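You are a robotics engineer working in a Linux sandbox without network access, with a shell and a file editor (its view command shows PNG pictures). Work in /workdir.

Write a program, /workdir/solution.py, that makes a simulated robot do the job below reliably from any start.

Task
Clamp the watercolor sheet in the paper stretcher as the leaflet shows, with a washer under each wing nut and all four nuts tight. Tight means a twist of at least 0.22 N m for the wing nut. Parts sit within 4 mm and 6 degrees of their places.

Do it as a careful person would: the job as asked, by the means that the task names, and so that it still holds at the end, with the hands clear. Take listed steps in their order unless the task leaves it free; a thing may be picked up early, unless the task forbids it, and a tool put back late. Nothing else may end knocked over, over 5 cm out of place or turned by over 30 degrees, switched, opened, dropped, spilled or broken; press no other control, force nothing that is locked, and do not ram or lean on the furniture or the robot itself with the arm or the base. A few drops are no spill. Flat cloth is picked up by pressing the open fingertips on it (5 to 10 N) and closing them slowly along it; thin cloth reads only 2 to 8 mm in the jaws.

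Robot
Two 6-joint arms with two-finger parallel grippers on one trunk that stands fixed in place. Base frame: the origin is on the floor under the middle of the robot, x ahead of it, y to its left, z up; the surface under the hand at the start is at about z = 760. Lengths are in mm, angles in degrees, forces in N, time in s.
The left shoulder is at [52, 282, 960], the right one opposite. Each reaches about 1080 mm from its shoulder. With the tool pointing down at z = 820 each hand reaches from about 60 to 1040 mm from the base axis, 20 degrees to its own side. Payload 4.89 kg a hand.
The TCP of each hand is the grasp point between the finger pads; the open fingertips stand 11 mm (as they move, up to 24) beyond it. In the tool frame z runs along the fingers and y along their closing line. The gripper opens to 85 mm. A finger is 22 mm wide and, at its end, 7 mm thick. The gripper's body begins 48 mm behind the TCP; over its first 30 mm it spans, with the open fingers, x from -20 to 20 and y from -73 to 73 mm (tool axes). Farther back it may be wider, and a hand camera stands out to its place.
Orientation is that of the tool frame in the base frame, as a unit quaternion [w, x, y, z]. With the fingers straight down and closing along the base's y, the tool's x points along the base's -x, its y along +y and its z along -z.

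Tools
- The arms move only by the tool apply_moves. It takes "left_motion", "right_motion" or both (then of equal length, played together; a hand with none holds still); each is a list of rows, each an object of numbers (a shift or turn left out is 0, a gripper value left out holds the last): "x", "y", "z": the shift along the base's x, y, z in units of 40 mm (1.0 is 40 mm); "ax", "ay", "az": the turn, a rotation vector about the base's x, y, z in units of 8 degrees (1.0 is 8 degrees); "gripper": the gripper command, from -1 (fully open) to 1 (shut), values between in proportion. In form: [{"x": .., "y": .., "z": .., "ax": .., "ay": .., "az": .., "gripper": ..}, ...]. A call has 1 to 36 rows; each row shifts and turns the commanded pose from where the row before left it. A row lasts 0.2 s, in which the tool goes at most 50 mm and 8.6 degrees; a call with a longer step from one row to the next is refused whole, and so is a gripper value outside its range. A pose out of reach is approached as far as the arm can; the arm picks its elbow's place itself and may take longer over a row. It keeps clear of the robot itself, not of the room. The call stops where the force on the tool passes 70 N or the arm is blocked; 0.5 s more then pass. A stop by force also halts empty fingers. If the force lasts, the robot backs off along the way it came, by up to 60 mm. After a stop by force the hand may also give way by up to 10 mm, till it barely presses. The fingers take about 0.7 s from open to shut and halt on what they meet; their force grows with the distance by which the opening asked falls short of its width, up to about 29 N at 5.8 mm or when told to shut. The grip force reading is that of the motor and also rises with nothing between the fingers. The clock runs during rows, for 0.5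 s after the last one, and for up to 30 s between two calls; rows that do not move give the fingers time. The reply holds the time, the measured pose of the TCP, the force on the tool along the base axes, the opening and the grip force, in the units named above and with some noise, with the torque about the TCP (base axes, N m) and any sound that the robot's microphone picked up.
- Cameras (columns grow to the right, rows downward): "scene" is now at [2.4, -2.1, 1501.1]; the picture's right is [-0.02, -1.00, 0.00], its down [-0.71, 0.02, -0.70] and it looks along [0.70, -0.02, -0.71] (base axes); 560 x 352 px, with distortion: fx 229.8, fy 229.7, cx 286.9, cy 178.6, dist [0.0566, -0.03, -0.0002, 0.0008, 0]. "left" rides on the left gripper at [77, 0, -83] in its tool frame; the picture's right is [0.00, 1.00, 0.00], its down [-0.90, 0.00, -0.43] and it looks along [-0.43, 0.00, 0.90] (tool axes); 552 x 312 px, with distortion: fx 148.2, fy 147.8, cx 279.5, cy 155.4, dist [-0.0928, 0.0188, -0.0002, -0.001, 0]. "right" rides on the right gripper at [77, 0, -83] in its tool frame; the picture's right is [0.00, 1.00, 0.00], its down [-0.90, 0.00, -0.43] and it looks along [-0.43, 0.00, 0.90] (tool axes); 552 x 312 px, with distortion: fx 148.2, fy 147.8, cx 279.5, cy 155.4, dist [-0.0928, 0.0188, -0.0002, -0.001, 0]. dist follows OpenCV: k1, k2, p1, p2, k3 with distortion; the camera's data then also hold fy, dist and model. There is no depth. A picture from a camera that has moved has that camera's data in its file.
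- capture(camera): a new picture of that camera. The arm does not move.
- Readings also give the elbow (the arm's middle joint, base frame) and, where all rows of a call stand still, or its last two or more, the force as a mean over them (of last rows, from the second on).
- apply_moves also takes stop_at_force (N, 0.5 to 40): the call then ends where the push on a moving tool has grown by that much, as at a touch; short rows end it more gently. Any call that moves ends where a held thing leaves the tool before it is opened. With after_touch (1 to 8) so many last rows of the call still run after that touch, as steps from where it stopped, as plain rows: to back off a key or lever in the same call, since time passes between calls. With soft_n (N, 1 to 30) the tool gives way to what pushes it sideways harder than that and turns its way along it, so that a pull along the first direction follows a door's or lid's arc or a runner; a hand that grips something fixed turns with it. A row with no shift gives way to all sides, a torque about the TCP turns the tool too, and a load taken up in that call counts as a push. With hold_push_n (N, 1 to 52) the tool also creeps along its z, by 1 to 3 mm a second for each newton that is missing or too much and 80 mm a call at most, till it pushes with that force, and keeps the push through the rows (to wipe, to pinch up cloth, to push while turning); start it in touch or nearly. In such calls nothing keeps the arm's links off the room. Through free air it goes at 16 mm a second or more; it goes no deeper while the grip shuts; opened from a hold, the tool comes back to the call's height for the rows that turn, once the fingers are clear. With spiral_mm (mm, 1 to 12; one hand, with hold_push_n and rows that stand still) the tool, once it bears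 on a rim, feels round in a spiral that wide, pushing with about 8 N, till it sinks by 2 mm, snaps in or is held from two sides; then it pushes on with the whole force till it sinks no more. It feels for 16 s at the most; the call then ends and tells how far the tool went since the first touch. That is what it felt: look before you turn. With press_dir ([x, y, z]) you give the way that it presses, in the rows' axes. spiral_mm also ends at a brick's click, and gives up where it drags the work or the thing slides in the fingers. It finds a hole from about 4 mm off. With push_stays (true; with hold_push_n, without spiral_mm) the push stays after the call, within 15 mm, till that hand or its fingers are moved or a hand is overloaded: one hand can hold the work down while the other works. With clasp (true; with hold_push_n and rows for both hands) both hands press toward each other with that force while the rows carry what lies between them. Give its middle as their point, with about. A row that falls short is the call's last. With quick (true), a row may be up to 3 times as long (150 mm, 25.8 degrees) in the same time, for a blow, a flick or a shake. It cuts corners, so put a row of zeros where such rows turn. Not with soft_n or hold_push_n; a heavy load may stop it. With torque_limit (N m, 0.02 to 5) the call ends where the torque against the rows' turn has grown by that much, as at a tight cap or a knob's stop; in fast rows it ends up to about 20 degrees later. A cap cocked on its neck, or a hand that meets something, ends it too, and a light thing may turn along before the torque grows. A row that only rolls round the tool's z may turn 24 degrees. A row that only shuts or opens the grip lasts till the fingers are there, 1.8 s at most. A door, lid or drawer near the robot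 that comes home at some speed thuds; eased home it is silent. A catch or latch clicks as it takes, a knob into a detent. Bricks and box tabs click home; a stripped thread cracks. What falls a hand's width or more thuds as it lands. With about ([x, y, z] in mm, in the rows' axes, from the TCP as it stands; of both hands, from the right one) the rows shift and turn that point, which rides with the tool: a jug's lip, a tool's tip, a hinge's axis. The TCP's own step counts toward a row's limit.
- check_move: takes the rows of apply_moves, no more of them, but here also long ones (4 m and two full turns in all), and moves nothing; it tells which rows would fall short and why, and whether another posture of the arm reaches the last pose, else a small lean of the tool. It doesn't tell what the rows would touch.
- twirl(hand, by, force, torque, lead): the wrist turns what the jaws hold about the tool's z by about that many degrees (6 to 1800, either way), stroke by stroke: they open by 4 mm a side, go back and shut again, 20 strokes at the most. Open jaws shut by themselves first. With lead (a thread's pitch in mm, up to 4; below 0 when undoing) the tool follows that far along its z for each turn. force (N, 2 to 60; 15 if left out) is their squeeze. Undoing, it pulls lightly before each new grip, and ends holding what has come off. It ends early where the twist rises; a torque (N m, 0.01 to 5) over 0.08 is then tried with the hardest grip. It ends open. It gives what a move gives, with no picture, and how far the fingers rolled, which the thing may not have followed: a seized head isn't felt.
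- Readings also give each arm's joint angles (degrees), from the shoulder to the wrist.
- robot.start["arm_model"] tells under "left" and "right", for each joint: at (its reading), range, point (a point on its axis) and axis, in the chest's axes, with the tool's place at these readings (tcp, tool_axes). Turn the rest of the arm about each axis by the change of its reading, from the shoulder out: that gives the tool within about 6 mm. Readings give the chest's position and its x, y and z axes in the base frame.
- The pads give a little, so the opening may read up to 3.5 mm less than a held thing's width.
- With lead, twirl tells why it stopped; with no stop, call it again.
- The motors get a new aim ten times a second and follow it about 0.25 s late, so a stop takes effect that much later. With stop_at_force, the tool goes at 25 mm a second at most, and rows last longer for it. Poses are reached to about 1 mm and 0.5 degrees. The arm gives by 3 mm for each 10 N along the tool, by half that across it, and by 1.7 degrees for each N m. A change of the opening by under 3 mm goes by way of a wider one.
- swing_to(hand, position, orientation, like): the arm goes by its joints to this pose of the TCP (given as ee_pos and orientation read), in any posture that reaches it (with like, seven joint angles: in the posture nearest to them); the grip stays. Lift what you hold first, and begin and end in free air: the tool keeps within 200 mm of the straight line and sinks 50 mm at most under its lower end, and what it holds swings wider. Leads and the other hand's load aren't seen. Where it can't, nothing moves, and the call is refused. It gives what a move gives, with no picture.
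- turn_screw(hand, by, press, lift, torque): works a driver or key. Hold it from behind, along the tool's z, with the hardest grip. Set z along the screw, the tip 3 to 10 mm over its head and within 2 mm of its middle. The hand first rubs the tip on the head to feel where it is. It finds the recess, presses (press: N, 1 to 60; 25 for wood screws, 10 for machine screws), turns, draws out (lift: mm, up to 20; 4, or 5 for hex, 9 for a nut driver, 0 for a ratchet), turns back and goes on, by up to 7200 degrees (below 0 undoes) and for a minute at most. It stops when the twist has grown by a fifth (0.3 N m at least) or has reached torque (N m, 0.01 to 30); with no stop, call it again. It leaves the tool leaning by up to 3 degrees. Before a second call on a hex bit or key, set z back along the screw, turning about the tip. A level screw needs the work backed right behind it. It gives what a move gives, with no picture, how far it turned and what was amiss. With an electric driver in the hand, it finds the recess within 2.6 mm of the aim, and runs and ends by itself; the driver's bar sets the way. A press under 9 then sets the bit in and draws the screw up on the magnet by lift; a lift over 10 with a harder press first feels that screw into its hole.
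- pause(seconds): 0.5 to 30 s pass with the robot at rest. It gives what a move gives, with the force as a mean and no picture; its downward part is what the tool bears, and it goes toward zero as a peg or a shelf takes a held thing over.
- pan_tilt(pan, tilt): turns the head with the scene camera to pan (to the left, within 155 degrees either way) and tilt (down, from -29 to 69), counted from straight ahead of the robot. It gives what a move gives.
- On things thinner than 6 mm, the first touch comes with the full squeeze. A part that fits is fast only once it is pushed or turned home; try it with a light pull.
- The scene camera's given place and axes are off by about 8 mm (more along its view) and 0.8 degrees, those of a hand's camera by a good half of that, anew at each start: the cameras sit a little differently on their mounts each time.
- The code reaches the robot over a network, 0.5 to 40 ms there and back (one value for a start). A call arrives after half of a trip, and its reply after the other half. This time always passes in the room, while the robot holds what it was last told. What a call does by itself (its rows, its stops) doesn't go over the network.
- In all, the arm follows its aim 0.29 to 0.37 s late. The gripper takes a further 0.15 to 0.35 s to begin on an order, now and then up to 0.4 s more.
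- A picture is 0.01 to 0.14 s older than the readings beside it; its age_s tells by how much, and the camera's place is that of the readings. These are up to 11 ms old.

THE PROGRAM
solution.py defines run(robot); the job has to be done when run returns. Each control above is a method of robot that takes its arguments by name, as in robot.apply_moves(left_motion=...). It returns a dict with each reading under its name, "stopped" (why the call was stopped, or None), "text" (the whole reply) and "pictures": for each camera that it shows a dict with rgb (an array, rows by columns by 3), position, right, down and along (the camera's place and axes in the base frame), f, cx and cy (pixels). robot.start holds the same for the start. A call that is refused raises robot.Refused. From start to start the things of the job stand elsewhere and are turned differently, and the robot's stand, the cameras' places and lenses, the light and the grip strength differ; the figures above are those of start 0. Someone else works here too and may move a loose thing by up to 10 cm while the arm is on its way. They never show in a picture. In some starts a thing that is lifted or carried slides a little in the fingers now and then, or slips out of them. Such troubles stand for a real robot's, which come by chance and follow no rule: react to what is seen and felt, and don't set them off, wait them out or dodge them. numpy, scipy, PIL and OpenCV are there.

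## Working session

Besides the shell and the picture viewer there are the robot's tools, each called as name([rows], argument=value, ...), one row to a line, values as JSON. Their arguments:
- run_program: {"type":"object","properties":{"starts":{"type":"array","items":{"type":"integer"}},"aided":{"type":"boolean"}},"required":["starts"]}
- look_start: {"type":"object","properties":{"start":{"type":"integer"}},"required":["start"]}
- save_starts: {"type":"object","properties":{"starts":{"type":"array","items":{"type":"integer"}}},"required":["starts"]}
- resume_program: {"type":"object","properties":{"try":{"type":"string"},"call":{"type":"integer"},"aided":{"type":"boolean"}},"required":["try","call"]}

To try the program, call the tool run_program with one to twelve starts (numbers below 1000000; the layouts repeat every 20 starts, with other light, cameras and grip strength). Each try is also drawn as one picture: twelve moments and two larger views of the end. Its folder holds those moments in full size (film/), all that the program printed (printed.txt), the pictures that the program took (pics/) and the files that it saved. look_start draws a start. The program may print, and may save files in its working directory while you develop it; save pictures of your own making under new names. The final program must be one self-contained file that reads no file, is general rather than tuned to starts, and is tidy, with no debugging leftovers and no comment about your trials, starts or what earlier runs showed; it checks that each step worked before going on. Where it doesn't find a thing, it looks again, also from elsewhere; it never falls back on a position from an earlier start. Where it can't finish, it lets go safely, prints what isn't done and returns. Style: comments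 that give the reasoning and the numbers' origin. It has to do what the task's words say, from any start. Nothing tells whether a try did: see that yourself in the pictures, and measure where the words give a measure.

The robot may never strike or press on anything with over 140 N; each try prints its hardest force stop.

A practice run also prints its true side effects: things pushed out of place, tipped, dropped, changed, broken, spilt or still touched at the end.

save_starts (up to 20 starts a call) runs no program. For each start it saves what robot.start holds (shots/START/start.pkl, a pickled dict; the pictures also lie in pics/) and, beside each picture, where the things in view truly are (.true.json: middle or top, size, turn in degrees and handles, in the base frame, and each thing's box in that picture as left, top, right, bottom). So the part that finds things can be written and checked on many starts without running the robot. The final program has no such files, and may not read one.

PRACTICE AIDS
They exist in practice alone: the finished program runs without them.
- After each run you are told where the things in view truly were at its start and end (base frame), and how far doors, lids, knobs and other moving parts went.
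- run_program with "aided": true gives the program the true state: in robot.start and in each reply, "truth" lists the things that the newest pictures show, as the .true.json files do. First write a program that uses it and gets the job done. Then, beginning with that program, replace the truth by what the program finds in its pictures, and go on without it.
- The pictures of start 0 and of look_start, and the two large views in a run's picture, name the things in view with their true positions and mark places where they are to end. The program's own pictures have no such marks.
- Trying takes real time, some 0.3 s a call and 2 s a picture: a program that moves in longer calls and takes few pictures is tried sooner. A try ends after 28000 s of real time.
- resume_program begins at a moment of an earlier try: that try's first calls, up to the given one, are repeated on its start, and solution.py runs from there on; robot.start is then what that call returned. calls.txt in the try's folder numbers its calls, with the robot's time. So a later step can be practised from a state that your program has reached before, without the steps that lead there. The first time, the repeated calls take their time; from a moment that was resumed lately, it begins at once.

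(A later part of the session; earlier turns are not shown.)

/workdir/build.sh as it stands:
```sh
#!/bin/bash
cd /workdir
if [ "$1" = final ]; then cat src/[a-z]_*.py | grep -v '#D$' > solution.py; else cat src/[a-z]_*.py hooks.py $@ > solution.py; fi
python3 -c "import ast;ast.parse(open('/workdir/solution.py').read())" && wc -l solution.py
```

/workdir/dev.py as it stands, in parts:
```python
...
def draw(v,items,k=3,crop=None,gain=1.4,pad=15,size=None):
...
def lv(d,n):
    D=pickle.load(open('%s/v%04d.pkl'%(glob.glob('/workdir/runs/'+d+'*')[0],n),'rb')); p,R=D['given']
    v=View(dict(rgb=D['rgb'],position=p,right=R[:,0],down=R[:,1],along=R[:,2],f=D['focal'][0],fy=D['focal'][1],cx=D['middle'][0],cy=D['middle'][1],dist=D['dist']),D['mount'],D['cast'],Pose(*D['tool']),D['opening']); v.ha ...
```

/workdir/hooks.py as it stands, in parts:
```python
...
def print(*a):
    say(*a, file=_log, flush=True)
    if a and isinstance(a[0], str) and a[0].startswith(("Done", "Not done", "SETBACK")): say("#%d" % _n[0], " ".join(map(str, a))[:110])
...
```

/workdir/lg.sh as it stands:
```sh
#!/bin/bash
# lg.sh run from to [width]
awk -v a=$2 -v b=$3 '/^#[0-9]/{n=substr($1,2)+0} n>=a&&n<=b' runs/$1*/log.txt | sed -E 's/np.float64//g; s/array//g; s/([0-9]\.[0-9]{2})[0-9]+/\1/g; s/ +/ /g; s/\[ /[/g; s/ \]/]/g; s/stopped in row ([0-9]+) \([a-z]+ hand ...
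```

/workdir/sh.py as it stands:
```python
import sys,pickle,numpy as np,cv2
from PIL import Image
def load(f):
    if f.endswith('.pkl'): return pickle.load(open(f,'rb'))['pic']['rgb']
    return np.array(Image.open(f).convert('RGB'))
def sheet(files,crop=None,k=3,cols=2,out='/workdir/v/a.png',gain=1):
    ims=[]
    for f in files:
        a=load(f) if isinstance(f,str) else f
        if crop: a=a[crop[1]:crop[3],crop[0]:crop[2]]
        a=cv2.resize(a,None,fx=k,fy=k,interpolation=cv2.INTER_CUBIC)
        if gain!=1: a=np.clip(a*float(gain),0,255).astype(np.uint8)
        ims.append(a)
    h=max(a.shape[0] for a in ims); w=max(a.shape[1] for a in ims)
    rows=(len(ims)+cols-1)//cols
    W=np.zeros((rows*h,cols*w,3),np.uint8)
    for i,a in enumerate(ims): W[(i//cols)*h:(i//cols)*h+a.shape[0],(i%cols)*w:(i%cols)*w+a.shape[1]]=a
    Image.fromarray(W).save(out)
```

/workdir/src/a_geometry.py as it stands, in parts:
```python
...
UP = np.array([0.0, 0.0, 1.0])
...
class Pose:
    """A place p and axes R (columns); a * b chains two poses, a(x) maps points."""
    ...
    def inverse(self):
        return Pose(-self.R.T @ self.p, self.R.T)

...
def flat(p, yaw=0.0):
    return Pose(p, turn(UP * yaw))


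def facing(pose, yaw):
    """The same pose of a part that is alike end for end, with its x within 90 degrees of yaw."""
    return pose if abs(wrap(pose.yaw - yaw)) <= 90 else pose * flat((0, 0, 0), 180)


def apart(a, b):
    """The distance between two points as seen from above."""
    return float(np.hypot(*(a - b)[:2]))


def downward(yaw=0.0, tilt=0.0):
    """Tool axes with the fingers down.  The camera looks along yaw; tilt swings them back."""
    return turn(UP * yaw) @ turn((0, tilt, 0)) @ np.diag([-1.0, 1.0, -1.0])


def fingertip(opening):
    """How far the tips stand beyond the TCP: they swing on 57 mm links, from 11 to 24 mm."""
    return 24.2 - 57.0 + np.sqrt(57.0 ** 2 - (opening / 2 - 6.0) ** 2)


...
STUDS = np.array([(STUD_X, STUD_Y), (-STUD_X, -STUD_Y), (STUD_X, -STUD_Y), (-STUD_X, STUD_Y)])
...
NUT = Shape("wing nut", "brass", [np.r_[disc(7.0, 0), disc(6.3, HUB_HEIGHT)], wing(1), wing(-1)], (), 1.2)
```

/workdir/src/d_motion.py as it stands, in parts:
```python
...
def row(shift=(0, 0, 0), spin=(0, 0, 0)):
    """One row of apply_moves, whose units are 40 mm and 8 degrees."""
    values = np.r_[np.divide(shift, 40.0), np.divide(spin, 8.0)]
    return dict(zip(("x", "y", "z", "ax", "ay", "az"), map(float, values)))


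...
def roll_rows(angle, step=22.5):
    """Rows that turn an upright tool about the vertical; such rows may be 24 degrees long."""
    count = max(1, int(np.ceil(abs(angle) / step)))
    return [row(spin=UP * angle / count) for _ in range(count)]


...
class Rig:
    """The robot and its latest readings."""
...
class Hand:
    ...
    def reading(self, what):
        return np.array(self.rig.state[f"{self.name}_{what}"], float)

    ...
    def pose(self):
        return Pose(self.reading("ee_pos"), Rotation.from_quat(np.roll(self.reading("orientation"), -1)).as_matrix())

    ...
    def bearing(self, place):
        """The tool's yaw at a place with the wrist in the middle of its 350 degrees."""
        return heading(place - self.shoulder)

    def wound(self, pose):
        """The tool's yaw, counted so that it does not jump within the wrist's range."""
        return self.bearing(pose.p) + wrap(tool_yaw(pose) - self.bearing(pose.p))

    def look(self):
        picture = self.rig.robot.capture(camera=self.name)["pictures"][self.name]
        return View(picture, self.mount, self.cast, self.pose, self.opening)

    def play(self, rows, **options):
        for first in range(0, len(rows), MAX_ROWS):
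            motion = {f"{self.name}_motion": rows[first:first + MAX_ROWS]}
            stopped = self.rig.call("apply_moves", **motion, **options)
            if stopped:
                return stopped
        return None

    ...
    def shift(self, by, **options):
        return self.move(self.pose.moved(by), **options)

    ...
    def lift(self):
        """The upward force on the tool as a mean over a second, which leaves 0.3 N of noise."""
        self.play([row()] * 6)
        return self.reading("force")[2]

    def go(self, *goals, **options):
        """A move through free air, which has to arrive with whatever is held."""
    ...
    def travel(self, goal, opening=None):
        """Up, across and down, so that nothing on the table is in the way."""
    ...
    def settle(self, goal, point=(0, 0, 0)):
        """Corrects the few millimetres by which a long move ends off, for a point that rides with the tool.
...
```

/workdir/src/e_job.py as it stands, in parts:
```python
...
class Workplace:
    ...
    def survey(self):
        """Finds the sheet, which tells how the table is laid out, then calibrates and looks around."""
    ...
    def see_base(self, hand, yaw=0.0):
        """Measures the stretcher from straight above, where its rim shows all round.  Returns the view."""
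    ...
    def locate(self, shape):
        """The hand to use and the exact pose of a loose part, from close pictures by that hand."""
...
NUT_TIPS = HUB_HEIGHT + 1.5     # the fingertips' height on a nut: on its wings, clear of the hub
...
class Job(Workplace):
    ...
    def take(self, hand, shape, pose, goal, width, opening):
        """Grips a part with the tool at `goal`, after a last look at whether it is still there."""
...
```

View /workdir/v/a.png

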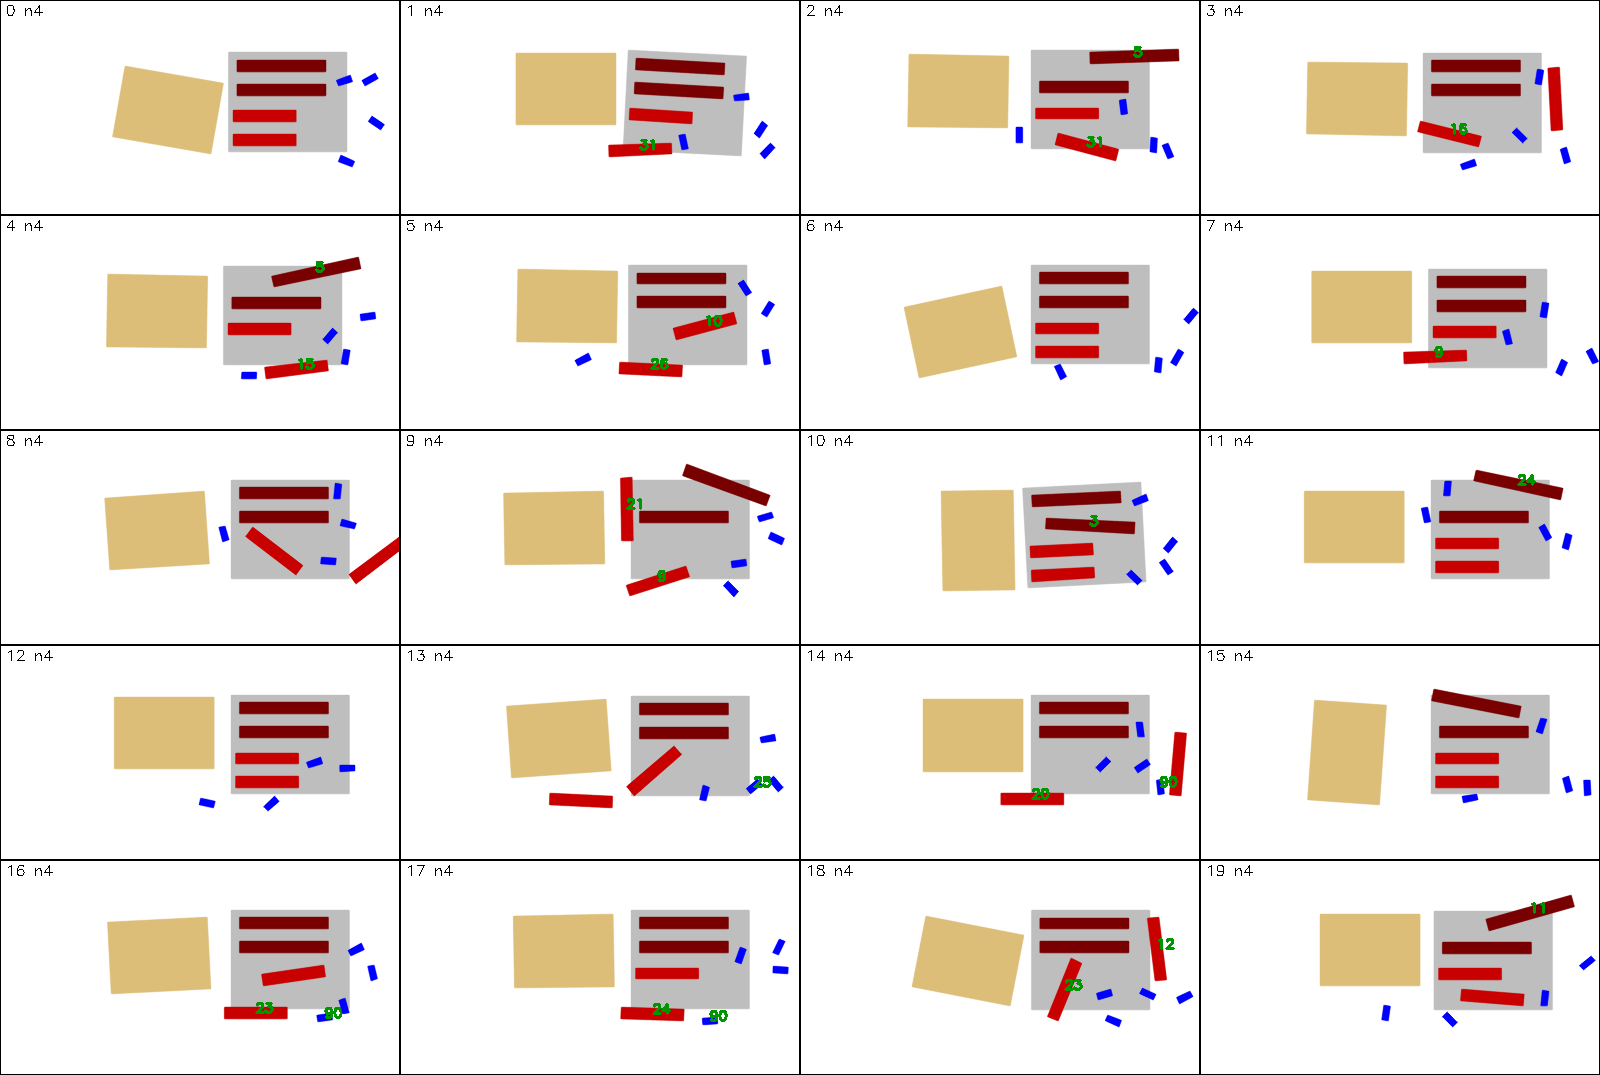

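```bash
cd /workdir && ./lg.sh 011_start70 395 470 210
```

```text
#395 t536 l n3 [554. 487.5 814.4] yaw -0.0 lean 0.1 F [0.5 -0.4 0.2] T [-0.01 -0.02 -0.01] w 32.1 
#396 t537 l n4 [555.1 487.5 800.1] yaw -0.0 lean 0.1 F [0.7 -1. -0.3] T [-0.01 -0.01 0.02] w 32.1 {saf5} 
#397 t538 l n1 [555.1 487.5 800.1] yaw -0.0 lean 0.1 F [-0.2 1. 0.1] T [-0.02 -0.01 0.03] w 20.0 
#398 t540 l n3 [554.7 488.6 824.7] yaw -0.0 lean 0.1 F [0.6 0.7 0.3] T [0.03 0. -0.01] w 20.0 
#399 t540 l n1 [553.6 488.4 865.8] yaw -0.0 lean 0.1 F [-0.8 0.2 0.7] T [0.01 -0.01 0.] w 20.0 
#400 t543 l n10 [522.3 120.2 863.7] yaw -0.0 lean 0.2 F [0.4 0.5 0.4] T [0. 0. 0.] w 20.0 
#401 look left
 hover base 0.72 [0.21 0.11] 0.3
#402 t544 l n3 [521.2 122.8 840.7] yaw -0.0 lean 0.5 F [0.3 0. 0.] T [0.02 0.01 -0.01] w 20.0 
#403 t545 l n3 [520.2 119.9 833.8] yaw -0.0 lean 0.2 F [-0.6 0. -0.6] T [0. 0.02 -0.02] w 20.0 
#404 t547 l n3 [521. 120.7 835.] yaw -0.0 lean 0.1 F [0.1 -0.2 -0.5] T [-0.02 0. 0.] w 20.0 
#405 t548 l n8 [522.3 120.9 831.8] yaw -0.0 lean 0.1 F [0.3 0.1 1.3] T [0. 0.02 0.03] w 20.0 {saf4} STOP7 touch
DEPTH washer 0.3 off [0.14 -0.4] stop True
#406 t550 l n3 [520.9 121.8 846.3] yaw -0.0 lean 0.2 F [1. -0.3 0.9] T [0. -0.01 0.02] w 20.0 
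#407 t550 l n1 [521. 121.7 868.2] yaw -0.0 lean 0.2 F [0.5 -0.1 0.6] T [0.05 0.01 -0.01] w 20.0 
#408 t552 l n4 [677.8 59.1 927.7] yaw -0.0 lean 8.0 F [1.1 -0.1 -0.1] T [0.02 0.01 0.01] w 20.0 
#409 look left
 base fits [(([612.25, 61.35]), 1.22, 0.0), (([612.56, 62.42]), 1.34, 0.67)]
#410 t554 l n5 [519.9 123.8 863.4] yaw 1.0 lean 0.2 F [-0.1 -0.4 -0.4] T [-0.03 -0.01 0.] w 20.0 
#411 look left
 hover base 0.71 [0.55 -0.48] -0.06
#412 t556 l n3 [519.9 120.8 839.3] yaw 0.5 lean 0.1 F [-0.7 0.2 -0.2] T [0.06 0. 0.03] w 20.0 
#413 t557 l n3 [520. 121. 834.] yaw 0.5 lean 0.1 F [0.8 -0.8 -0.1] T [0.02 -0.01 0.01] w 20.0 
#414 t558 l n3 [519.9 121.1 834.9] yaw 0.5 lean 0.1 F [-0.4 1.3 0.1] T [0.02 -0.01 0.02] w 20.0 
#415 t560 l n8 [519.5 120.5 826.4] yaw 0.5 lean 0.1 F [0.4 0.9 -0.2] T [0.03 -0.02 0.] w 20.0 {saf4} 
DEPTH washer 5.7 off [0.07 -0.1] stop False
#416 t561 l n2 [519.7 120.2 820.7] yaw 0.6 lean 0.3 F [-0.3 2.6 0.3] T [0.04 -0.02 0.03] w 20.0 {saf7} 
SEATED 0.8
#417 t563 l n1 [519.7 120.2 820.7] yaw 0.5 lean 0.3 F [-0.8 -0.4 0.1] T [0. -0.02 -0.01] w 32.1 
#418 t564 l n2 [520.4 121.3 867.5] yaw 0.6 lean 0.3 F [0.1 -0.3 1.1] T [0.02 -0.02 -0.02] w 32.1 
#419 t566 l n4 [677. 61.8 927.1] yaw 0.5 lean 8.3 F [-0.5 0.2 0.3] T [0. 0. -0.01] w 32.1 
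#420 look left
 base fits [(([607.75, 51.62]), -4.48, 0.29), (([612.56, 62.42]), 1.34, 0.0)]
#421 t567 l n2 [637.7 62. 996.3] yaw 0.5 lean 8.0 F [0. -0.1 0.3] T [0.02 0.02 -0.01] w 32.1 
#422 look left
 base fits [(([612.12, 62.42]), 1.47, 0.65), (([473.96, 196.87]), -72.02, 0.14), (([612.14, 61.85]), 1.48, 0.6)]
CHECK washer 0.98 [-0.51 -0.49 0.] [0. 0. 0.] 0.32
== a wing nut
#423 t573 l n15 [641.8 720. 906.2] yaw 0.2 lean 0.4 F [0. -0.7 0.4] T [0. -0.05 -0.01] w 85.2 
#424 t575 r n3 [581.3 -402.9 839.4] yaw 0.2 lean 0.3 F [0.2 -0.9 -0.1] T [0. 0.03 -0.01] w 19.6 
#425 look right
#426 t576 r n1 [582. -401.7 868.4] yaw 0.2 lean 0.3 F [0. -0.1 -0.6] T [0.02 0.01 0.01] w 19.6 
#427 t578 r n5 [579.8 -223.9 837.1] yaw -0.3 lean 0.5 F [0.3 -0.2 -0.2] T [0.01 0.02 -0.01] w 19.6 
#428 look right
#429 t578 r n1 [581.5 -224.3 867.6] yaw -0.3 lean 0.4 F [1.1 0.4 -0.1] T [0.01 -0.02 -0.04] w 19.6 
#430 t580 r n3 [584.6 -311.3 839.] yaw 0.2 lean 0.2 F [1.1 0.3 0.] T [0. 0.02 0.02] w 19.6 
#431 look right
 nut (([524.98, -311.16, 767.35]), 0.7, 0.80)
locate wing nut [525.11 -312.35 771.] -> (([524.81, -311.07, 768.]), 46.9, 0.0)
#432 t582 r n1 [583.2 -311.5 867.] yaw 0.2 lean 0.1 F [-0.3 0.2 -0.5] T [0.02 -0.05 0.03] w 19.6 
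#433 t586 r n9 [676. 60.5 927.6] yaw -0.2 lean 7.9 F [-1. 0.4 -0.5] T [-0.04 0.01 0.01] w 19.6 
#434 look right
 base fits [(([612.37, 61.06]), 0.89, 0.66), (([614.27, 60.66]), 0.74, 0.92)]
#435 t590 r n11 [525.7 -312.4 833.6] yaw 47.1 lean 0.4 F [0.5 -0.6 -0.1] T [0. -0.01 0.01] w 18.2 
#436 look right
take wing nut [-0.21 -0.32 -0.04] 0.63
#437 t591 r n3 [523.8 -310.1 817.7] yaw 47.1 lean 0.4 F [0.5 -0.8 0.4] T [0.02 -0.02 0.01] w 18.2 
#438 t592 r n3 [524.8 -310.1 817.] yaw 47.1 lean 0.4 F [-0.3 -0.4 -0.5] T [0.03 -0.02 0.] w 18.2 
#439 t594 r n3 [525.6 -310.8 818.3] yaw 47.1 lean 0.4 F [0.5 0.8 0.] T [0.01 -0.03 0.] w 18.2 
#440 t595 r n3 [523.7 -311.2 818.2] yaw 47.1 lean 0.4 F [0. -1. -0.3] T [-0.05 0.04 0.03] w 18.2 
#441 t596 r n3 [524.7 -311. 818.2] yaw 47.1 lean 0.4 F [0.6 -0.4 0.3] T [-0.03 0.02 0.01] w 18.2 
#442 t597 r n4 [525.4 -311.1 803.5] yaw 46.7 lean 0.4 F [0. -1.2 0.3] T [0.03 0. 0.02] w 18.2 {saf5} 
#443 t599 r n1 [525.4 -311.1 803.4] yaw 46.7 lean 0.4 F [-0.4 0.1 0.2] T [-0.04 0.03 0.03] w 3.4 
#444 t600 r n3 [525.9 -311.7 829.7] yaw 46.7 lean 0.4 F [0.7 -0.9 -0.5] T [0.04 0.01 0.] w 3.4 
#445 t601 r n1 [527.2 -309.9 866.4] yaw 46.7 lean 0.4 F [0.5 0.2 -0.2] T [0.03 0.01 0.01] w 3.4 
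#446 t604 r n11 [701.8 120.1 872.6] yaw 0.1 lean 0.2 F [0.6 0.4 0.] T [-0.01 0.05 0.02] w 3.4 
#447 look right
 hover base 0.7 [-0.58 0.34] 0.57
#448 t605 r n3 [707.1 124.6 850.9] yaw 0.1 lean 0.4 F [0.4 -0.2 0.2] T [-0.04 -0.02 0.03] w 3.4 
#449 t606 r n3 [706.3 122.5 845.7] yaw 0.1 lean 0.4 F [-0.2 0.5 -0.6] T [-0.01 -0.02 0.03] w 3.4 
#450 t608 r n3 [706.1 122.7 845.5] yaw 0.1 lean 0.4 F [0.2 -1. -0.5] T [0.02 0.01 0.02] w 3.4 
#451 t609 r n8 [706.2 122.1 842.3] yaw 0.1 lean 0.4 F [-0.5 0.9 0.1] T [-0.03 0. 0.02] w 3.4 {saf4} STOP7 touch
DEPTH wing nut 0.1 off [0.49 -0.21] stop True
#452 t612 r n9 [705.9 122.8 842.] yaw -178.3 lean 0.5 F [1.3 0.8 5.8] T [0.03 -0.05 -0.02] w 3.4 {'hold_push_n': 4} 
 back 0.4
#453 t615 r n12 [706. 122.5 842.] yaw -88.1 lean 0.3 F [-0.2 -1.4 4.4] T [-0.04 0.06 0.01] w 3.5 {'hold_push_n': 4, 'torque_limit': 0.15} 
 fore 0.4 None
#454 t616 r n2 [704.9 121.7 843.7] yaw -88.2 lean 0.2 F [0.5 -1.4 -0.2] T [0.01 0. 0.] w 3.3 
#455 t618 r n6 [704.8 121.8 843.7] yaw -88.2 lean 0.4 F [-0.2 1.4 -0.7] T [0. 0.01 0.02] w 3.3 
PULL -0.7
#456 t619 r n3 [705.5 121.7 855.3] yaw -88.2 lean 0.4 F [-0.9 -0.7 -0.7] T [0.01 0.01 0.] w 3.3 
#457 t620 r n1 [705.7 121.8 868.4] yaw -88.2 lean 0.4 F [0.5 -1. 0.] T [0.04 0. 0.] w 3.3 
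#458 t623 r n12 [679. 60.6 927.4] yaw -0.1 lean 8.1 F [-0.4 0.1 0.] T [0.01 0. 0.] w 3.3 
#459 look right
 base fits [(([612.48, 60.5]), 1.2, 0.0), (([612.52, 61.72]), 1.82, 0.66)]
#460 t625 r n2 [703.1 125.4 873.4] yaw 1.0 lean 0.3 F [0.7 0.4 -0.4] T [0.02 -0.04 -0.01] w 3.3 
#461 look right
 hover base 0.82 [0.15 -0.74] 0.03
#462 t626 r n3 [701.7 126.4 849.] yaw 1.0 lean 0.4 F [0.1 0.4 -0.1] T [0. 0.02 0.02] w 3.3 
#463 t627 r n3 [702.8 125.5 845.1] yaw 1.0 lean 0.4 F [0.6 -0.1 -0.4] T [0. -0.01 0.01] w 3.3 
#464 t629 r n8 [703.1 126.7 840.9] yaw 1.1 lean 0.2 F [-0.3 0.6 -0.1] T [0.07 0. 0.04] w 3.3 {saf4} STOP8 touch
DEPTH wing nut 1.5 off [0.07 0.09] stop True
#465 t632 r n9 [703.3 126.1 844.] yaw -178.1 lean 0.3 F [2. 0.7 4.9] T [-0.01 -0.03 -0.03] w 3.3 {'hold_push_n': 4} 
 back -1.6
#466 t637 r n12 [705.2 126.6 842.8] yaw -87.7 lean 0.5 F [6.7 3.3 4.5] T [0.01 -0.14 0.06] w 3.5 {'hold_push_n': 4, 'torque_limit': 0.15} 
 fore -0.4 None
#467 t638 r n2 [703.7 125.7 842.7] yaw -88.1 lean 0.2 F [3.5 0.3 -1.8] T [0.05 -0.09 0.06] w 3.5 
#468 t640 r n6 [703.5 126. 842.7] yaw -88.1 lean 0.2 F [0.9 -0.2 -2.8] T [0.03 -0.04 0.06] w 3.5 
PULL -2.8
#469 t641 r n2 [703.4 125.9 842.7] yaw -88.1 lean 0.3 F [3.1 3.6 2.1] T [-0.01 -0.1 0.04] w 3.5 
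#470 t646 r n11 [703.6 125.8 841.] yaw 92.3 lean 0.1 F [2. 0.4 -0.8] T [0. -0.05 0.02] w 33.4 
```

```bash
cd /workdir && ./lg.sh 011_start70 471 500 170; cat > t20.py <<'E'
exec(open('dev.py').read())
def from_above(tips, opening): return Pose(tips + UP * fingertip(opening), downward())
ims=[]
for n in (447,459,461):
    v=lv('011_start70',n); nut=v.tool*from_above(UP*12,4).inverse()
    ims.append(draw(v,[],6,crop=(220,130,340,250),gain=1.8)); ims.append(draw(v,[(NUT,nut)],6,crop=(220,130,340,250),gain=1.8))
sheet([ims[0],ims[4],ims[1],ims[5]],k=1,cols=2)
E
python3 t20.py; ls runs/011_start70/*.pkl | tail -20
```

```text
#471 t648 r n1 [702.3 125.6 841.1] yaw 92.3 lean 0.1 F [0.2 0.2 0.2] T [-0.03 -0.03 -0.01] w 41.9 
SETBACK the fingers lost the wing nut
#472 t649 r n4 [701.6 125.6 866.4] yaw 92.3 lean 0.1 F [-0.7 -0.2 0.] T [0. -0.03 0.01] w 41.9 
#473 t650 r n1 [702.4 125.7 868.1] yaw 92.3 lean 0.1 F [-0.3 1.2 0.5] T [0.02 0.01 0.03] w 41.9 
#474 t653 r n14 [766.1 -415.7 836.4] yaw -0.0 lean 0.4 F [0.2 0.8 0.] T [0. -0.01 0.] w 20.0 
#475 look right
#476 t654 r n1 [766.7 -415.9 867.3] yaw -0.0 lean 0.4 F [0.4 0.5 0.5] T [0. 0.06 0.] w 20.0 
#477 t656 r n6 [767. -233.4 839.1] yaw 0.0 lean 0.3 F [0.3 0.9 -0.4] T [-0.03 0.04 0.] w 20.0 
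#478 look right
#479 t657 r n1 [766. -233.5 867.9] yaw 0.0 lean 0.3 F [0.2 0.1 -0.4] T [0. 0.01 -0.02] w 20.0 
#480 t658 r n4 [765.8 -327.6 838.8] yaw -0.0 lean 0.2 F [0.3 0.7 -0.4] T [-0.04 0.01 -0.01] w 20.0 
#481 look right
 nut (([716.84, -334.05, 766.31]), 0.65, 1.61)
locate wing nut [708.74 -325.35 771.] -> (([716.35, -334.33, 768.]), 113.1, 0.0)
#482 t661 r n1 [766.2 -328. 867.5] yaw -0.0 lean 0.2 F [-0.2 0.3 0.1] T [-0.02 -0.01 -0.01] w 20.0 
#483 t664 r n9 [676.9 62. 929.5] yaw -0.1 lean 8.0 F [0.5 0. 0.1] T [-0.02 -0.01 0.] w 20.0 
#484 look right
 base fits [(([621.69, 40.69]), 8.4, 0.7), (([611.13, 53.7]), 0.05, 0.11)]
#485 t667 r n10 [716.1 -333.4 831.2] yaw -67.0 lean 0.2 F [-0.2 0. -0.3] T [-0.03 -0.01 0.02] w 17.8 
#486 look right
take wing nut [0.04 -0.15 -0.05] 0.61
#487 t668 r n3 [716.2 -334. 818.8] yaw -66.9 lean 0.2 F [0.4 -0.2 0.5] T [0.02 0. -0.01] w 17.8 
#488 t670 r n4 [715. -334.1 804.2] yaw -66.9 lean 0.2 F [0.5 0.2 -0.2] T [-0.01 0. -0.01] w 17.8 {saf5} 
#489 t671 r n1 [715.1 -334.1 804.2] yaw -66.9 lean 0.2 F [0.3 0.4 0.2] T [0.02 -0.02 0.] w 3.4 
#490 t672 r n3 [715.9 -334.1 828.6] yaw -66.9 lean 0.2 F [-0.3 -0.1 -0.7] T [-0.01 0.05 -0.01] w 3.4 
#491 t673 r n1 [717.1 -334. 867.1] yaw -66.9 lean 0.2 F [0.2 0.5 -0.3] T [-0.05 0.01 -0.02] w 3.4 
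#492 t676 r n10 [700.6 112.9 873.4] yaw -0.1 lean 0.1 F [-0.3 -0.3 0.3] T [0.02 -0.02 -0.02] w 3.2 
#493 look right
 hover base 0.69 [-0.39 0.6] 0.0
#494 t678 r n3 [702.8 115.1 858.1] yaw -0.1 lean 0.2 F [-2.2 -0.5 11.6] T [0. 0.19 0.02] w 3.2 
#495 t679 r n3 [704. 115.2 855.7] yaw -0.0 lean 0.4 F [-4.5 -1.1 27.] T [-0.07 0.19 0.01] w 3.3 
#496 t680 r n3 [704.2 115.1 855.5] yaw -0.0 lean 0.7 F [-5.3 -1.1 42.3] T [-0.03 0.28 -0.01] w 3.3 
#497 t681 r n3 [704.4 115. 855.5] yaw 0.1 lean 1.0 F [-6.8 -1.5 60.4] T [-0.04 0.15 -0.01] w 3.3 
#498 t682 r n3 [705.1 115.6 855.7] yaw 0.1 lean 0.6 F [-3.2 -0.1 3.4] T [0.05 0.04 0.] w 3.2 STOP3 force on the tool passed its limit at 75 N (the readings are from 
SETBACK the right hand was stopped: STOP3 force on the tool passed its limit at 75 N (the readings are from after the stop); the commanded pose is now the measured one
#499 t684 r n1 [705.7 116.5 866.] yaw 0.1 lean 0.6 F [-0.2 0.2 0.2] T [0.04 0. -0.03] w 3.2 
#500 t687 r n12 [714. -337.1 830.6] yaw -66.9 lean 0.3 F [-0.8 -0.1 0.2] T [0. 0.01 -0.03] w 3.2 
runs/011_start70/v0552.pkl
runs/011_start70/v0563.pkl
runs/011_start70/v0575.pkl
runs/011_start70/v0578.pkl
runs/011_start70/v0581.pkl
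runs/011_start70/v0584.pkl
runs/011_start70/v0586.pkl
runs/011_start70/v0593.pkl
runs/011_start70/v0606.pkl
runs/011_start70/v0609.pkl
runs/011_start70/v0612.pkl
runs/011_start70/v0615.pkl
runs/011_start70/v0617.pkl
runs/011_start70/v0627.pkl
runs/011_start70/v0640.pkl
runs/011_start70/v0643.pkl
runs/011_start70/v0646.pkl
runs/011_start70/v0649.pkl
runs/011_start70/v0651.pkl
runs/011_start70/v0661.pkl
```

View /workdir/v/a.png

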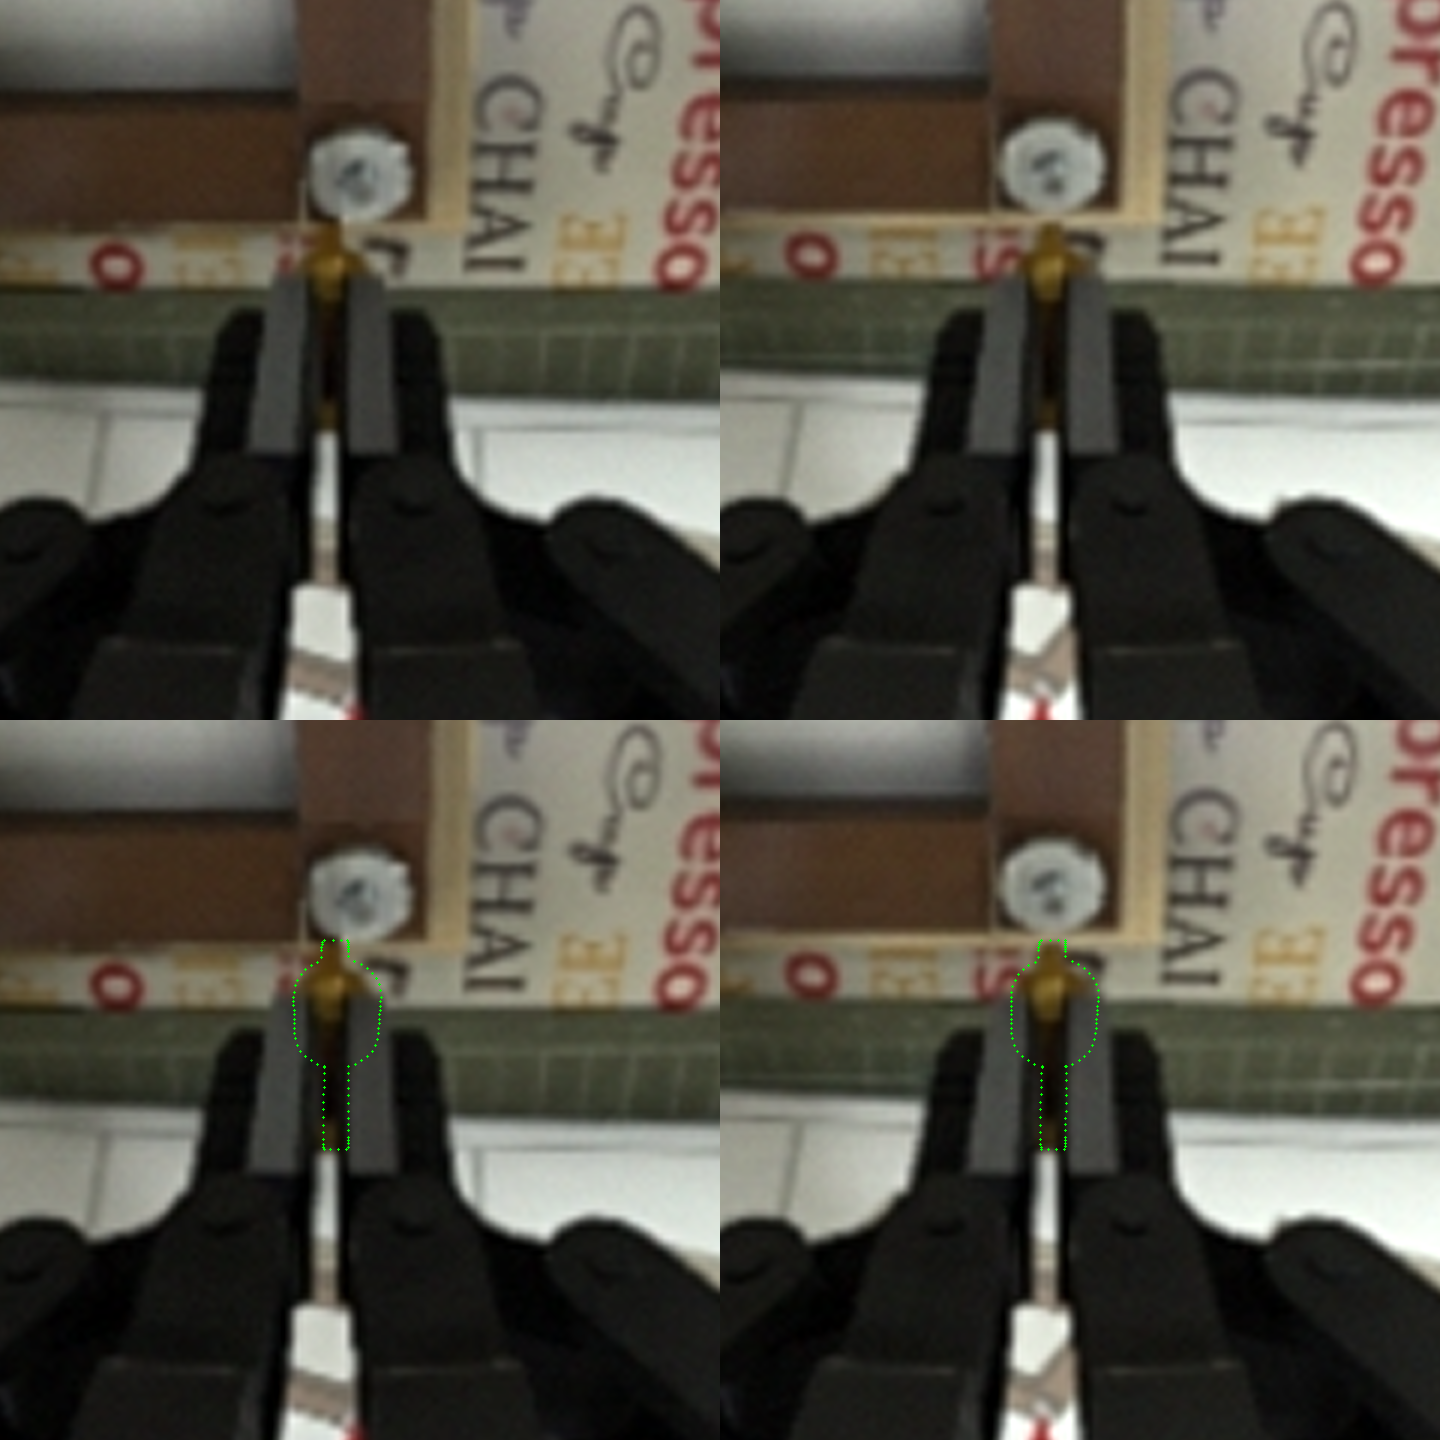

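```bash
cd /workdir && head -5 runs/011_start70/log.txt | cut -c1-200; grep -n "^right\|^left" runs/011_start70/log.txt; sed -n 444,447p runs/011_start70/calls.txt | cut -c1-200; cat > x2.py <<'E'
def run(robot):
  try:
    rig=Rig(robot); h=rig.right
    base=flat((612.5,61.7,760),1.5); stud=base((92,61,0))
    def at(dx,dy,z): return Pose((stud[0]+dx,stud[1]+dy,z),downward(0))
    def truth():
        p=robot.capture(camera="right")
        return [(t.get("centre"),t.get("yaw"),t.get("tilt")) for t in p["truth"] if t["name"] in("wing nut","paper stretcher") and t["centre"][1]>0]
    h.travel(at(0,0,872)); h.go(at(0,0,851),step=10)
    print("T",truth())
    pts=[(dx,0) for dx in (-4,-3,-2,-1,0,1,2,3,4)]+[(0,dy) for dy in (-4,-3,-2,-1,0,1,2,3,4)]
    for dx,dy in pts:
        h.settle(at(dx,dy,846.5)); p0=h.pose.p-stud
        h.play([row()]*8,hold_push_n=3)
        print("P",p0[:2],(h.pose.p-stud)[:2],round(h.pose.p[2],2),h.reading("force"))
        h.shift(UP*5,step=2)
    print("T",truth())
  except Exception: print(traceback.format_exc()); say(traceback.format_exc()[-300:])
E
./build.sh x2.py
```

```text
#1 t5 l n5 [638.1 429.6 917.6] yaw -0.0 lean 0.0 F [ 0.7  0.2 -0.3] T [ 0.02 -0.01  0.  ] w 85.3   
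#1 t5 r n5 [625.1 -89.9 914.9] yaw -0.0 lean 9.9 F [-0.3 -1.1  0. ] T [ 0.01 -0.01  0.02] w 85.4   
#2 look left
#3 look right
#4 t8 l n11 [624.3 472.5 859. ] yaw 80.1 lean 14.9 F [ 0.2  1.7 -0.1] T [-0.01  0.02  0.01] w 85.3   
21:left [ 2.84  0.21  0.95 -0.61  0.32 -0.07] 0.11403975153905321
22:right [ 4.36 -2.33 -1.89 -0.47  0.2  -0.07] 0.1484960730915077
444 600.1 s apply_moves
445 600.9 s apply_moves
446 603.8 s apply_moves
447 603.9 s capture
1421 solution.py
```

resume_program(try="011_start70", call=445, aided=true)

```text
start 70: the program ran to its end; ended at 721 s after 88 calls; force stops 0; side effects: none; picture: runs/013_start70/film.png
truly, at the start (base frame, mm): paper stretcher middle [612.0, 62.0, 784.0], turned -179.0 degrees; watercolor sheet middle [674.0, 395.0, 785.0], turned -90.0 degrees; short lap bar middle [532.0, -140.0, 783.0], turned -87.0 degrees; long lap bar middle [647.0, -205.0, 781.0], turned 87.0 degrees; short lap bar middle [589.0, -137.0, 783.0], turned -87.0 degrees; long lap bar middle [711.0, -172.0, 783.0], turned -87.0 degrees; nylon washer middle [554.0, 486.0, 777.0], turned -90.0 degrees; nylon washer middle [553.0, 426.0, 777.0], turned -90.0 degrees; nylon washer middle [553.0, 366.0, 777.0], turned -90.0 degrees; nylon washer middle [553.0, 306.0, 777.0], turned -90.0 degrees; wing nut middle [549.0, -386.0, 770.0], turned 35.0 degrees; wing nut middle [524.0, -311.0, 778.0], turned -133.0 degrees; wing nut middle [708.0, -324.0, 778.0], turned -69.0 degrees; wing nut middle [601.0, -397.0, 770.0], turned -38.0 degrees; stretcher bar board middle [625.0, -191.0, 768.0], turned -87.0 degrees; paper rest board middle [638.0, 395.0, 772.0], turned -90.0 degrees
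truly, at the end (base frame, mm): paper stretcher middle [617.0, 65.0, 784.0], turned 179.0 degrees; watercolor sheet middle [617.0, 66.0, 781.0], turned 179.0 degrees; short lap bar middle [709.0, 65.0, 788.0], turned -91.0 degrees; long lap bar middle [618.0, -237.0, 775.0], turned 87.0 degrees; short lap bar middle [524.0, 66.0, 788.0], turned -91.0 degrees; long lap bar middle [611.0, 115.0, 802.0], turned -4.0 degrees; nylon washer middle [554.0, 486.0, 777.0], turned -90.0 degrees; nylon washer middle [553.0, 426.0, 777.0], turned -90.0 degrees; nylon washer middle [553.0, 366.0, 777.0], turned -90.0 degrees; nylon washer middle [712.0, 171.0, 762.0], turned 4.0 degrees; wing nut middle [549.0, -386.0, 770.0], turned 35.0 degrees; wing nut middle [777.0, 56.0, 772.0], turned 113.0 degrees; wing nut middle [708.0, -324.0, 778.0], turned -69.0 degrees; wing nut middle [601.0, -397.0, 770.0], turned -38.0 degrees; stretcher leaflet middle [882.0, 53.0, 895.0], turned -92.0 degrees; sponge middle [860.0, 820.0, 776.0]
truly, parts that move: watercolour set lid turns from 0 (shut) to 184 (open) degrees: -0 at the start, -0 to -0 on the way, -0 at the end
```

```bash
cd /workdir && grep "^[PT] " runs/013*/log.txt | head -8 | cut -c1-200; cat > x2.py <<'E'
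def run(robot):
  try:
    job=Job(robot); job.survey(); h=job.right
    hand,nut=job.locate(NUT); job.see_base(hand)
    nut=facing(nut,0)
    job.take(hand, NUT, nut, nut * from_above(UP * NUT_TIPS, 4), 3.6, 18)
    studs=job.base(np.c_[STUDS,np.zeros(4)]); stud=studs[np.argmin(studs[:,0]+studs[:,1])]
    print("T held",hand.load.held.p,"stud",stud)
    def at(dx,dy,z): return Pose((stud[0]+dx,stud[1]+dy,z),downward(0))
    def truth():
        h.look(); p=robot.capture(camera="right")
        return [(t.get("centre"),t.get("yaw"),t.get("tilt")) for t in p["truth"] if t["name"] in("wing nut","paper stretcher") and apart(np.array(t["centre"]),stud)<120]
    h.travel(at(0,0,872)); h.go(at(0,0,851),step=10)
    print("T",truth())
    pts=[(dx,0) for dx in (0,-1,1,-2,2,-3,3)]+[(0,dy) for dy in (0,-1,1,-2,2,-3,3)]
    for dx,dy in pts:
        h.settle(at(dx,dy,846.5)); p0=h.pose.p-stud
        h.shift(-UP*7,step=1.2,stop_at_force=3); z1=h.pose.p[2]
        h.play([row()]*6,hold_push_n=3)
        print("P",p0[:2],(h.pose.p-stud)[:2],round(z1,2),round(h.pose.p[2],2),h.reading("force"))
        h.shift(UP*6,step=2)
    print("T",truth())
    h.settle(at(0,0,846.5)); h.shift(-UP*7,step=1.2,stop_at_force=3)
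    h.play(roll_rows(h.bearing(h.pose.p)+160-h.wound(h.pose)),hold_push_n=3)
    for k in range(7):
        h.play(roll_rows(-45),hold_push_n=4)
        print("R",(h.pose.p-stud)[:2],round(h.pose.p[2],2),round(h.wound(h.pose)),h.reading("force"),h.reading("ft_torque"),h.opening,truth())
    h.shift(UP*4,step=2); print("R pull",h.lift(),truth())
  except Exception: print(traceback.format_exc()); say(traceback.format_exc()[-300:])
E
./build.sh x2.py
```

```text
T [([612.0, 62.0, 784.0], -179.0, 0), ([709.0, 128.0, 819.0], 180.0, 6)]
P [-3.57 -0.19] [-3.57 -0.19] 847.4 [3.2 0.2 2.5]
P [-3.47 -0.09] [-3.47 -0.09] 847.3 [-0.2 -0.1  2.8]
P [-2.17  0.61] [-0.87  0.51] 847.6 [-3.2 -1.3  3. ]
P [-1.27 -0.39] [-1.27 -0.39] 847.5 [ 0.1 -0.1  2.8]
P [-0.57  0.11] [0.13 0.21] 847.7 [-6.9 -1.   3.8]
P [0.53 0.51] [0.53 0.21] 847.9 [-2.2  1.6  1.9]
P [1.63 0.41] [2.43 0.51] 847.6 [-5.7 -0.4  2. ]
1432 solution.py
```

run_program(starts=[7,11], aided=true)

```text
start 7: the program ran to its end; ended at 201 s after 155 calls; force stops 0; side effects: stretcher nut2 is still touched; picture: runs/014_start7/film.png
truly, at the start (base frame, mm): paper stretcher middle [605.0, -100.0, 784.0], turned -90.0 degrees; watercolor sheet middle [623.0, 194.0, 785.0], turned -91.0 degrees; short lap bar middle [487.0, -275.0, 778.0], turned -88.0 degrees; long lap bar middle [608.0, -385.0, 783.0], turned -90.0 degrees; short lap bar middle [545.0, -345.0, 783.0], turned -90.0 degrees; long lap bar middle [665.0, -385.0, 783.0], turned -90.0 degrees; nylon washer middle [503.0, 286.0, 777.0], turned -91.0 degrees; nylon washer middle [502.0, 227.0, 777.0], turned -91.0 degrees; nylon washer middle [501.0, 167.0, 777.0], turned -91.0 degrees; nylon washer middle [500.0, 107.0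, 777.0], turned -91.0 degrees; wing nut middle [533.0, -447.0, 778.0], turned 14.0 degrees; wing nut middle [488.0, -649.0, 770.0], turned 26.0 degrees; wing nut middle [598.0, -535.0, 778.0], turned 171.0 degrees; wing nut middle [461.0, -576.0, 770.0], turned -23.0 degrees; paper rest board middle [586.0, 195.0, 772.0], turned -91.0 degrees; stretcher bar board middle [578.0, -400.0, 768.0], turned -90.0 degrees
truly, at the end (base frame, mm): paper stretcher middle [604.0, -101.0, 784.0], turned -91.0 degrees; watercolor sheet middle [623.0, 194.0, 785.0], turned -91.0 degrees; short lap bar middle [487.0, -275.0, 778.0], turned -88.0 degrees; long lap bar middle [608.0, -385.0, 783.0], turned -90.0 degrees; short lap bar middle [545.0, -345.0, 783.0], turned -90.0 degrees; long lap bar middle [665.0, -385.0, 783.0], turned -90.0 degrees; nylon washer middle [503.0, 286.0, 777.0], turned -91.0 degrees; nylon washer middle [502.0, 227.0, 777.0], turned -91.0 degrees; nylon washer middle [501.0, 167.0, 777.0], turned -91.0 degrees; nylon washer middle [500.0, 107.0, 777.0], turned -91.0 degrees; wing nut middle [533.0, -447.0, 778.0], turned 14.0 degrees; wing nut middle [541.0, -192.0, 817.0], turned 35.0 degrees; wing nut middle [461.0, -576.0, 770.0], turned -23.0 degrees; stretcher bar board middle [578.0, -400.0, 768.0], turned -90.0 degrees; sponge middle [810.0, 620.0, 776.0]; stretcher leaflet middle [822.0, -100.0, 895.0], turned -90.0 degrees
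truly, parts that move: watercolour set lid turns from 0 (shut) to 184 (open) degrees: -0 at the start, -0 to -0 on the way, -0 at the end

start 11: the program ran to its end; ended at 170 s after 137 calls; force stops 0; side effects: stretcher nut3 is still touched; picture: runs/014_start11/film.png
truly, at the start (base frame, mm): paper stretcher middle [634.0, -26.0, 784.0], turned -90.0 degrees; watercolor sheet middle [664.0, 250.0, 785.0], turned -90.0 degrees; short lap bar middle [538.0, -295.0, 783.0], turned -90.0 degrees; long lap bar middle [658.0, -335.0, 783.0], turned -90.0 degrees; short lap bar middle [595.0, -295.0, 783.0], turned -90.0 degrees; long lap bar middle [735.0, -417.0, 780.0], turned -102.0 degrees; nylon washer middle [543.0, 340.0, 777.0], turned -90.0 degrees; nylon washer middle [543.0, 280.0, 777.0], turned -90.0 degrees; nylon washer middle [543.0, 220.0, 777.0], turned -90.0 degrees; nylon washer middle [543.0, 160.0, 777.0], turned -90.0 degrees; wing nut middle [726.0, -248.0, 778.0], turned -5.0 degrees; wing nut middle [600.0, -533.0, 770.0], turned 166.0 degrees; wing nut middle [621.0, -481.0, 778.0], turned 29.0 degrees; wing nut middle [662.0, -197.0, 770.0], turned -168.0 degrees; stretcher bar board middle [628.0, -350.0, 768.0], turned -90.0 degrees; paper rest board middle [628.0, 250.0, 772.0], turned -90.0 degrees
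truly, at the end (base frame, mm): paper stretcher middle [636.0, -26.0, 784.0], turned -89.0 degrees; watercolor sheet middle [664.0, 250.0, 785.0], turned -90.0 degrees; short lap bar middle [538.0, -295.0, 783.0], turned -90.0 degrees; long lap bar middle [658.0, -335.0, 783.0], turned -90.0 degrees; short lap bar middle [595.0, -295.0, 783.0], turned -90.0 degrees; long lap bar middle [735.0, -417.0, 780.0], turned -102.0 degrees; nylon washer middle [543.0, 340.0, 777.0], turned -90.0 degrees; nylon washer middle [543.0, 280.0, 777.0], turned -90.0 degrees; nylon washer middle [543.0, 220.0, 777.0], turned -90.0 degrees; nylon washer middle [543.0, 160.0, 777.0], turned -90.0 degrees; wing nut middle [726.0, -248.0, 778.0], turned -5.0 degrees; wing nut middle [600.0, -533.0, 770.0], turned 166.0 degrees; wing nut middle [621.0, -481.0, 778.0], turned 29.0 degrees; wing nut middle [571.0, -119.0, 819.0], turned 43.0 degrees; stretcher bar board middle [628.0, -350.0, 768.0], turned -90.0 degrees; sponge middle [860.0, 670.0, 776.0]
truly, parts that move: watercolour set lid turns from 0 (shut) to 184 (open) degrees: -0 at the start, -0 to -0 on the way, -0 at the end
```

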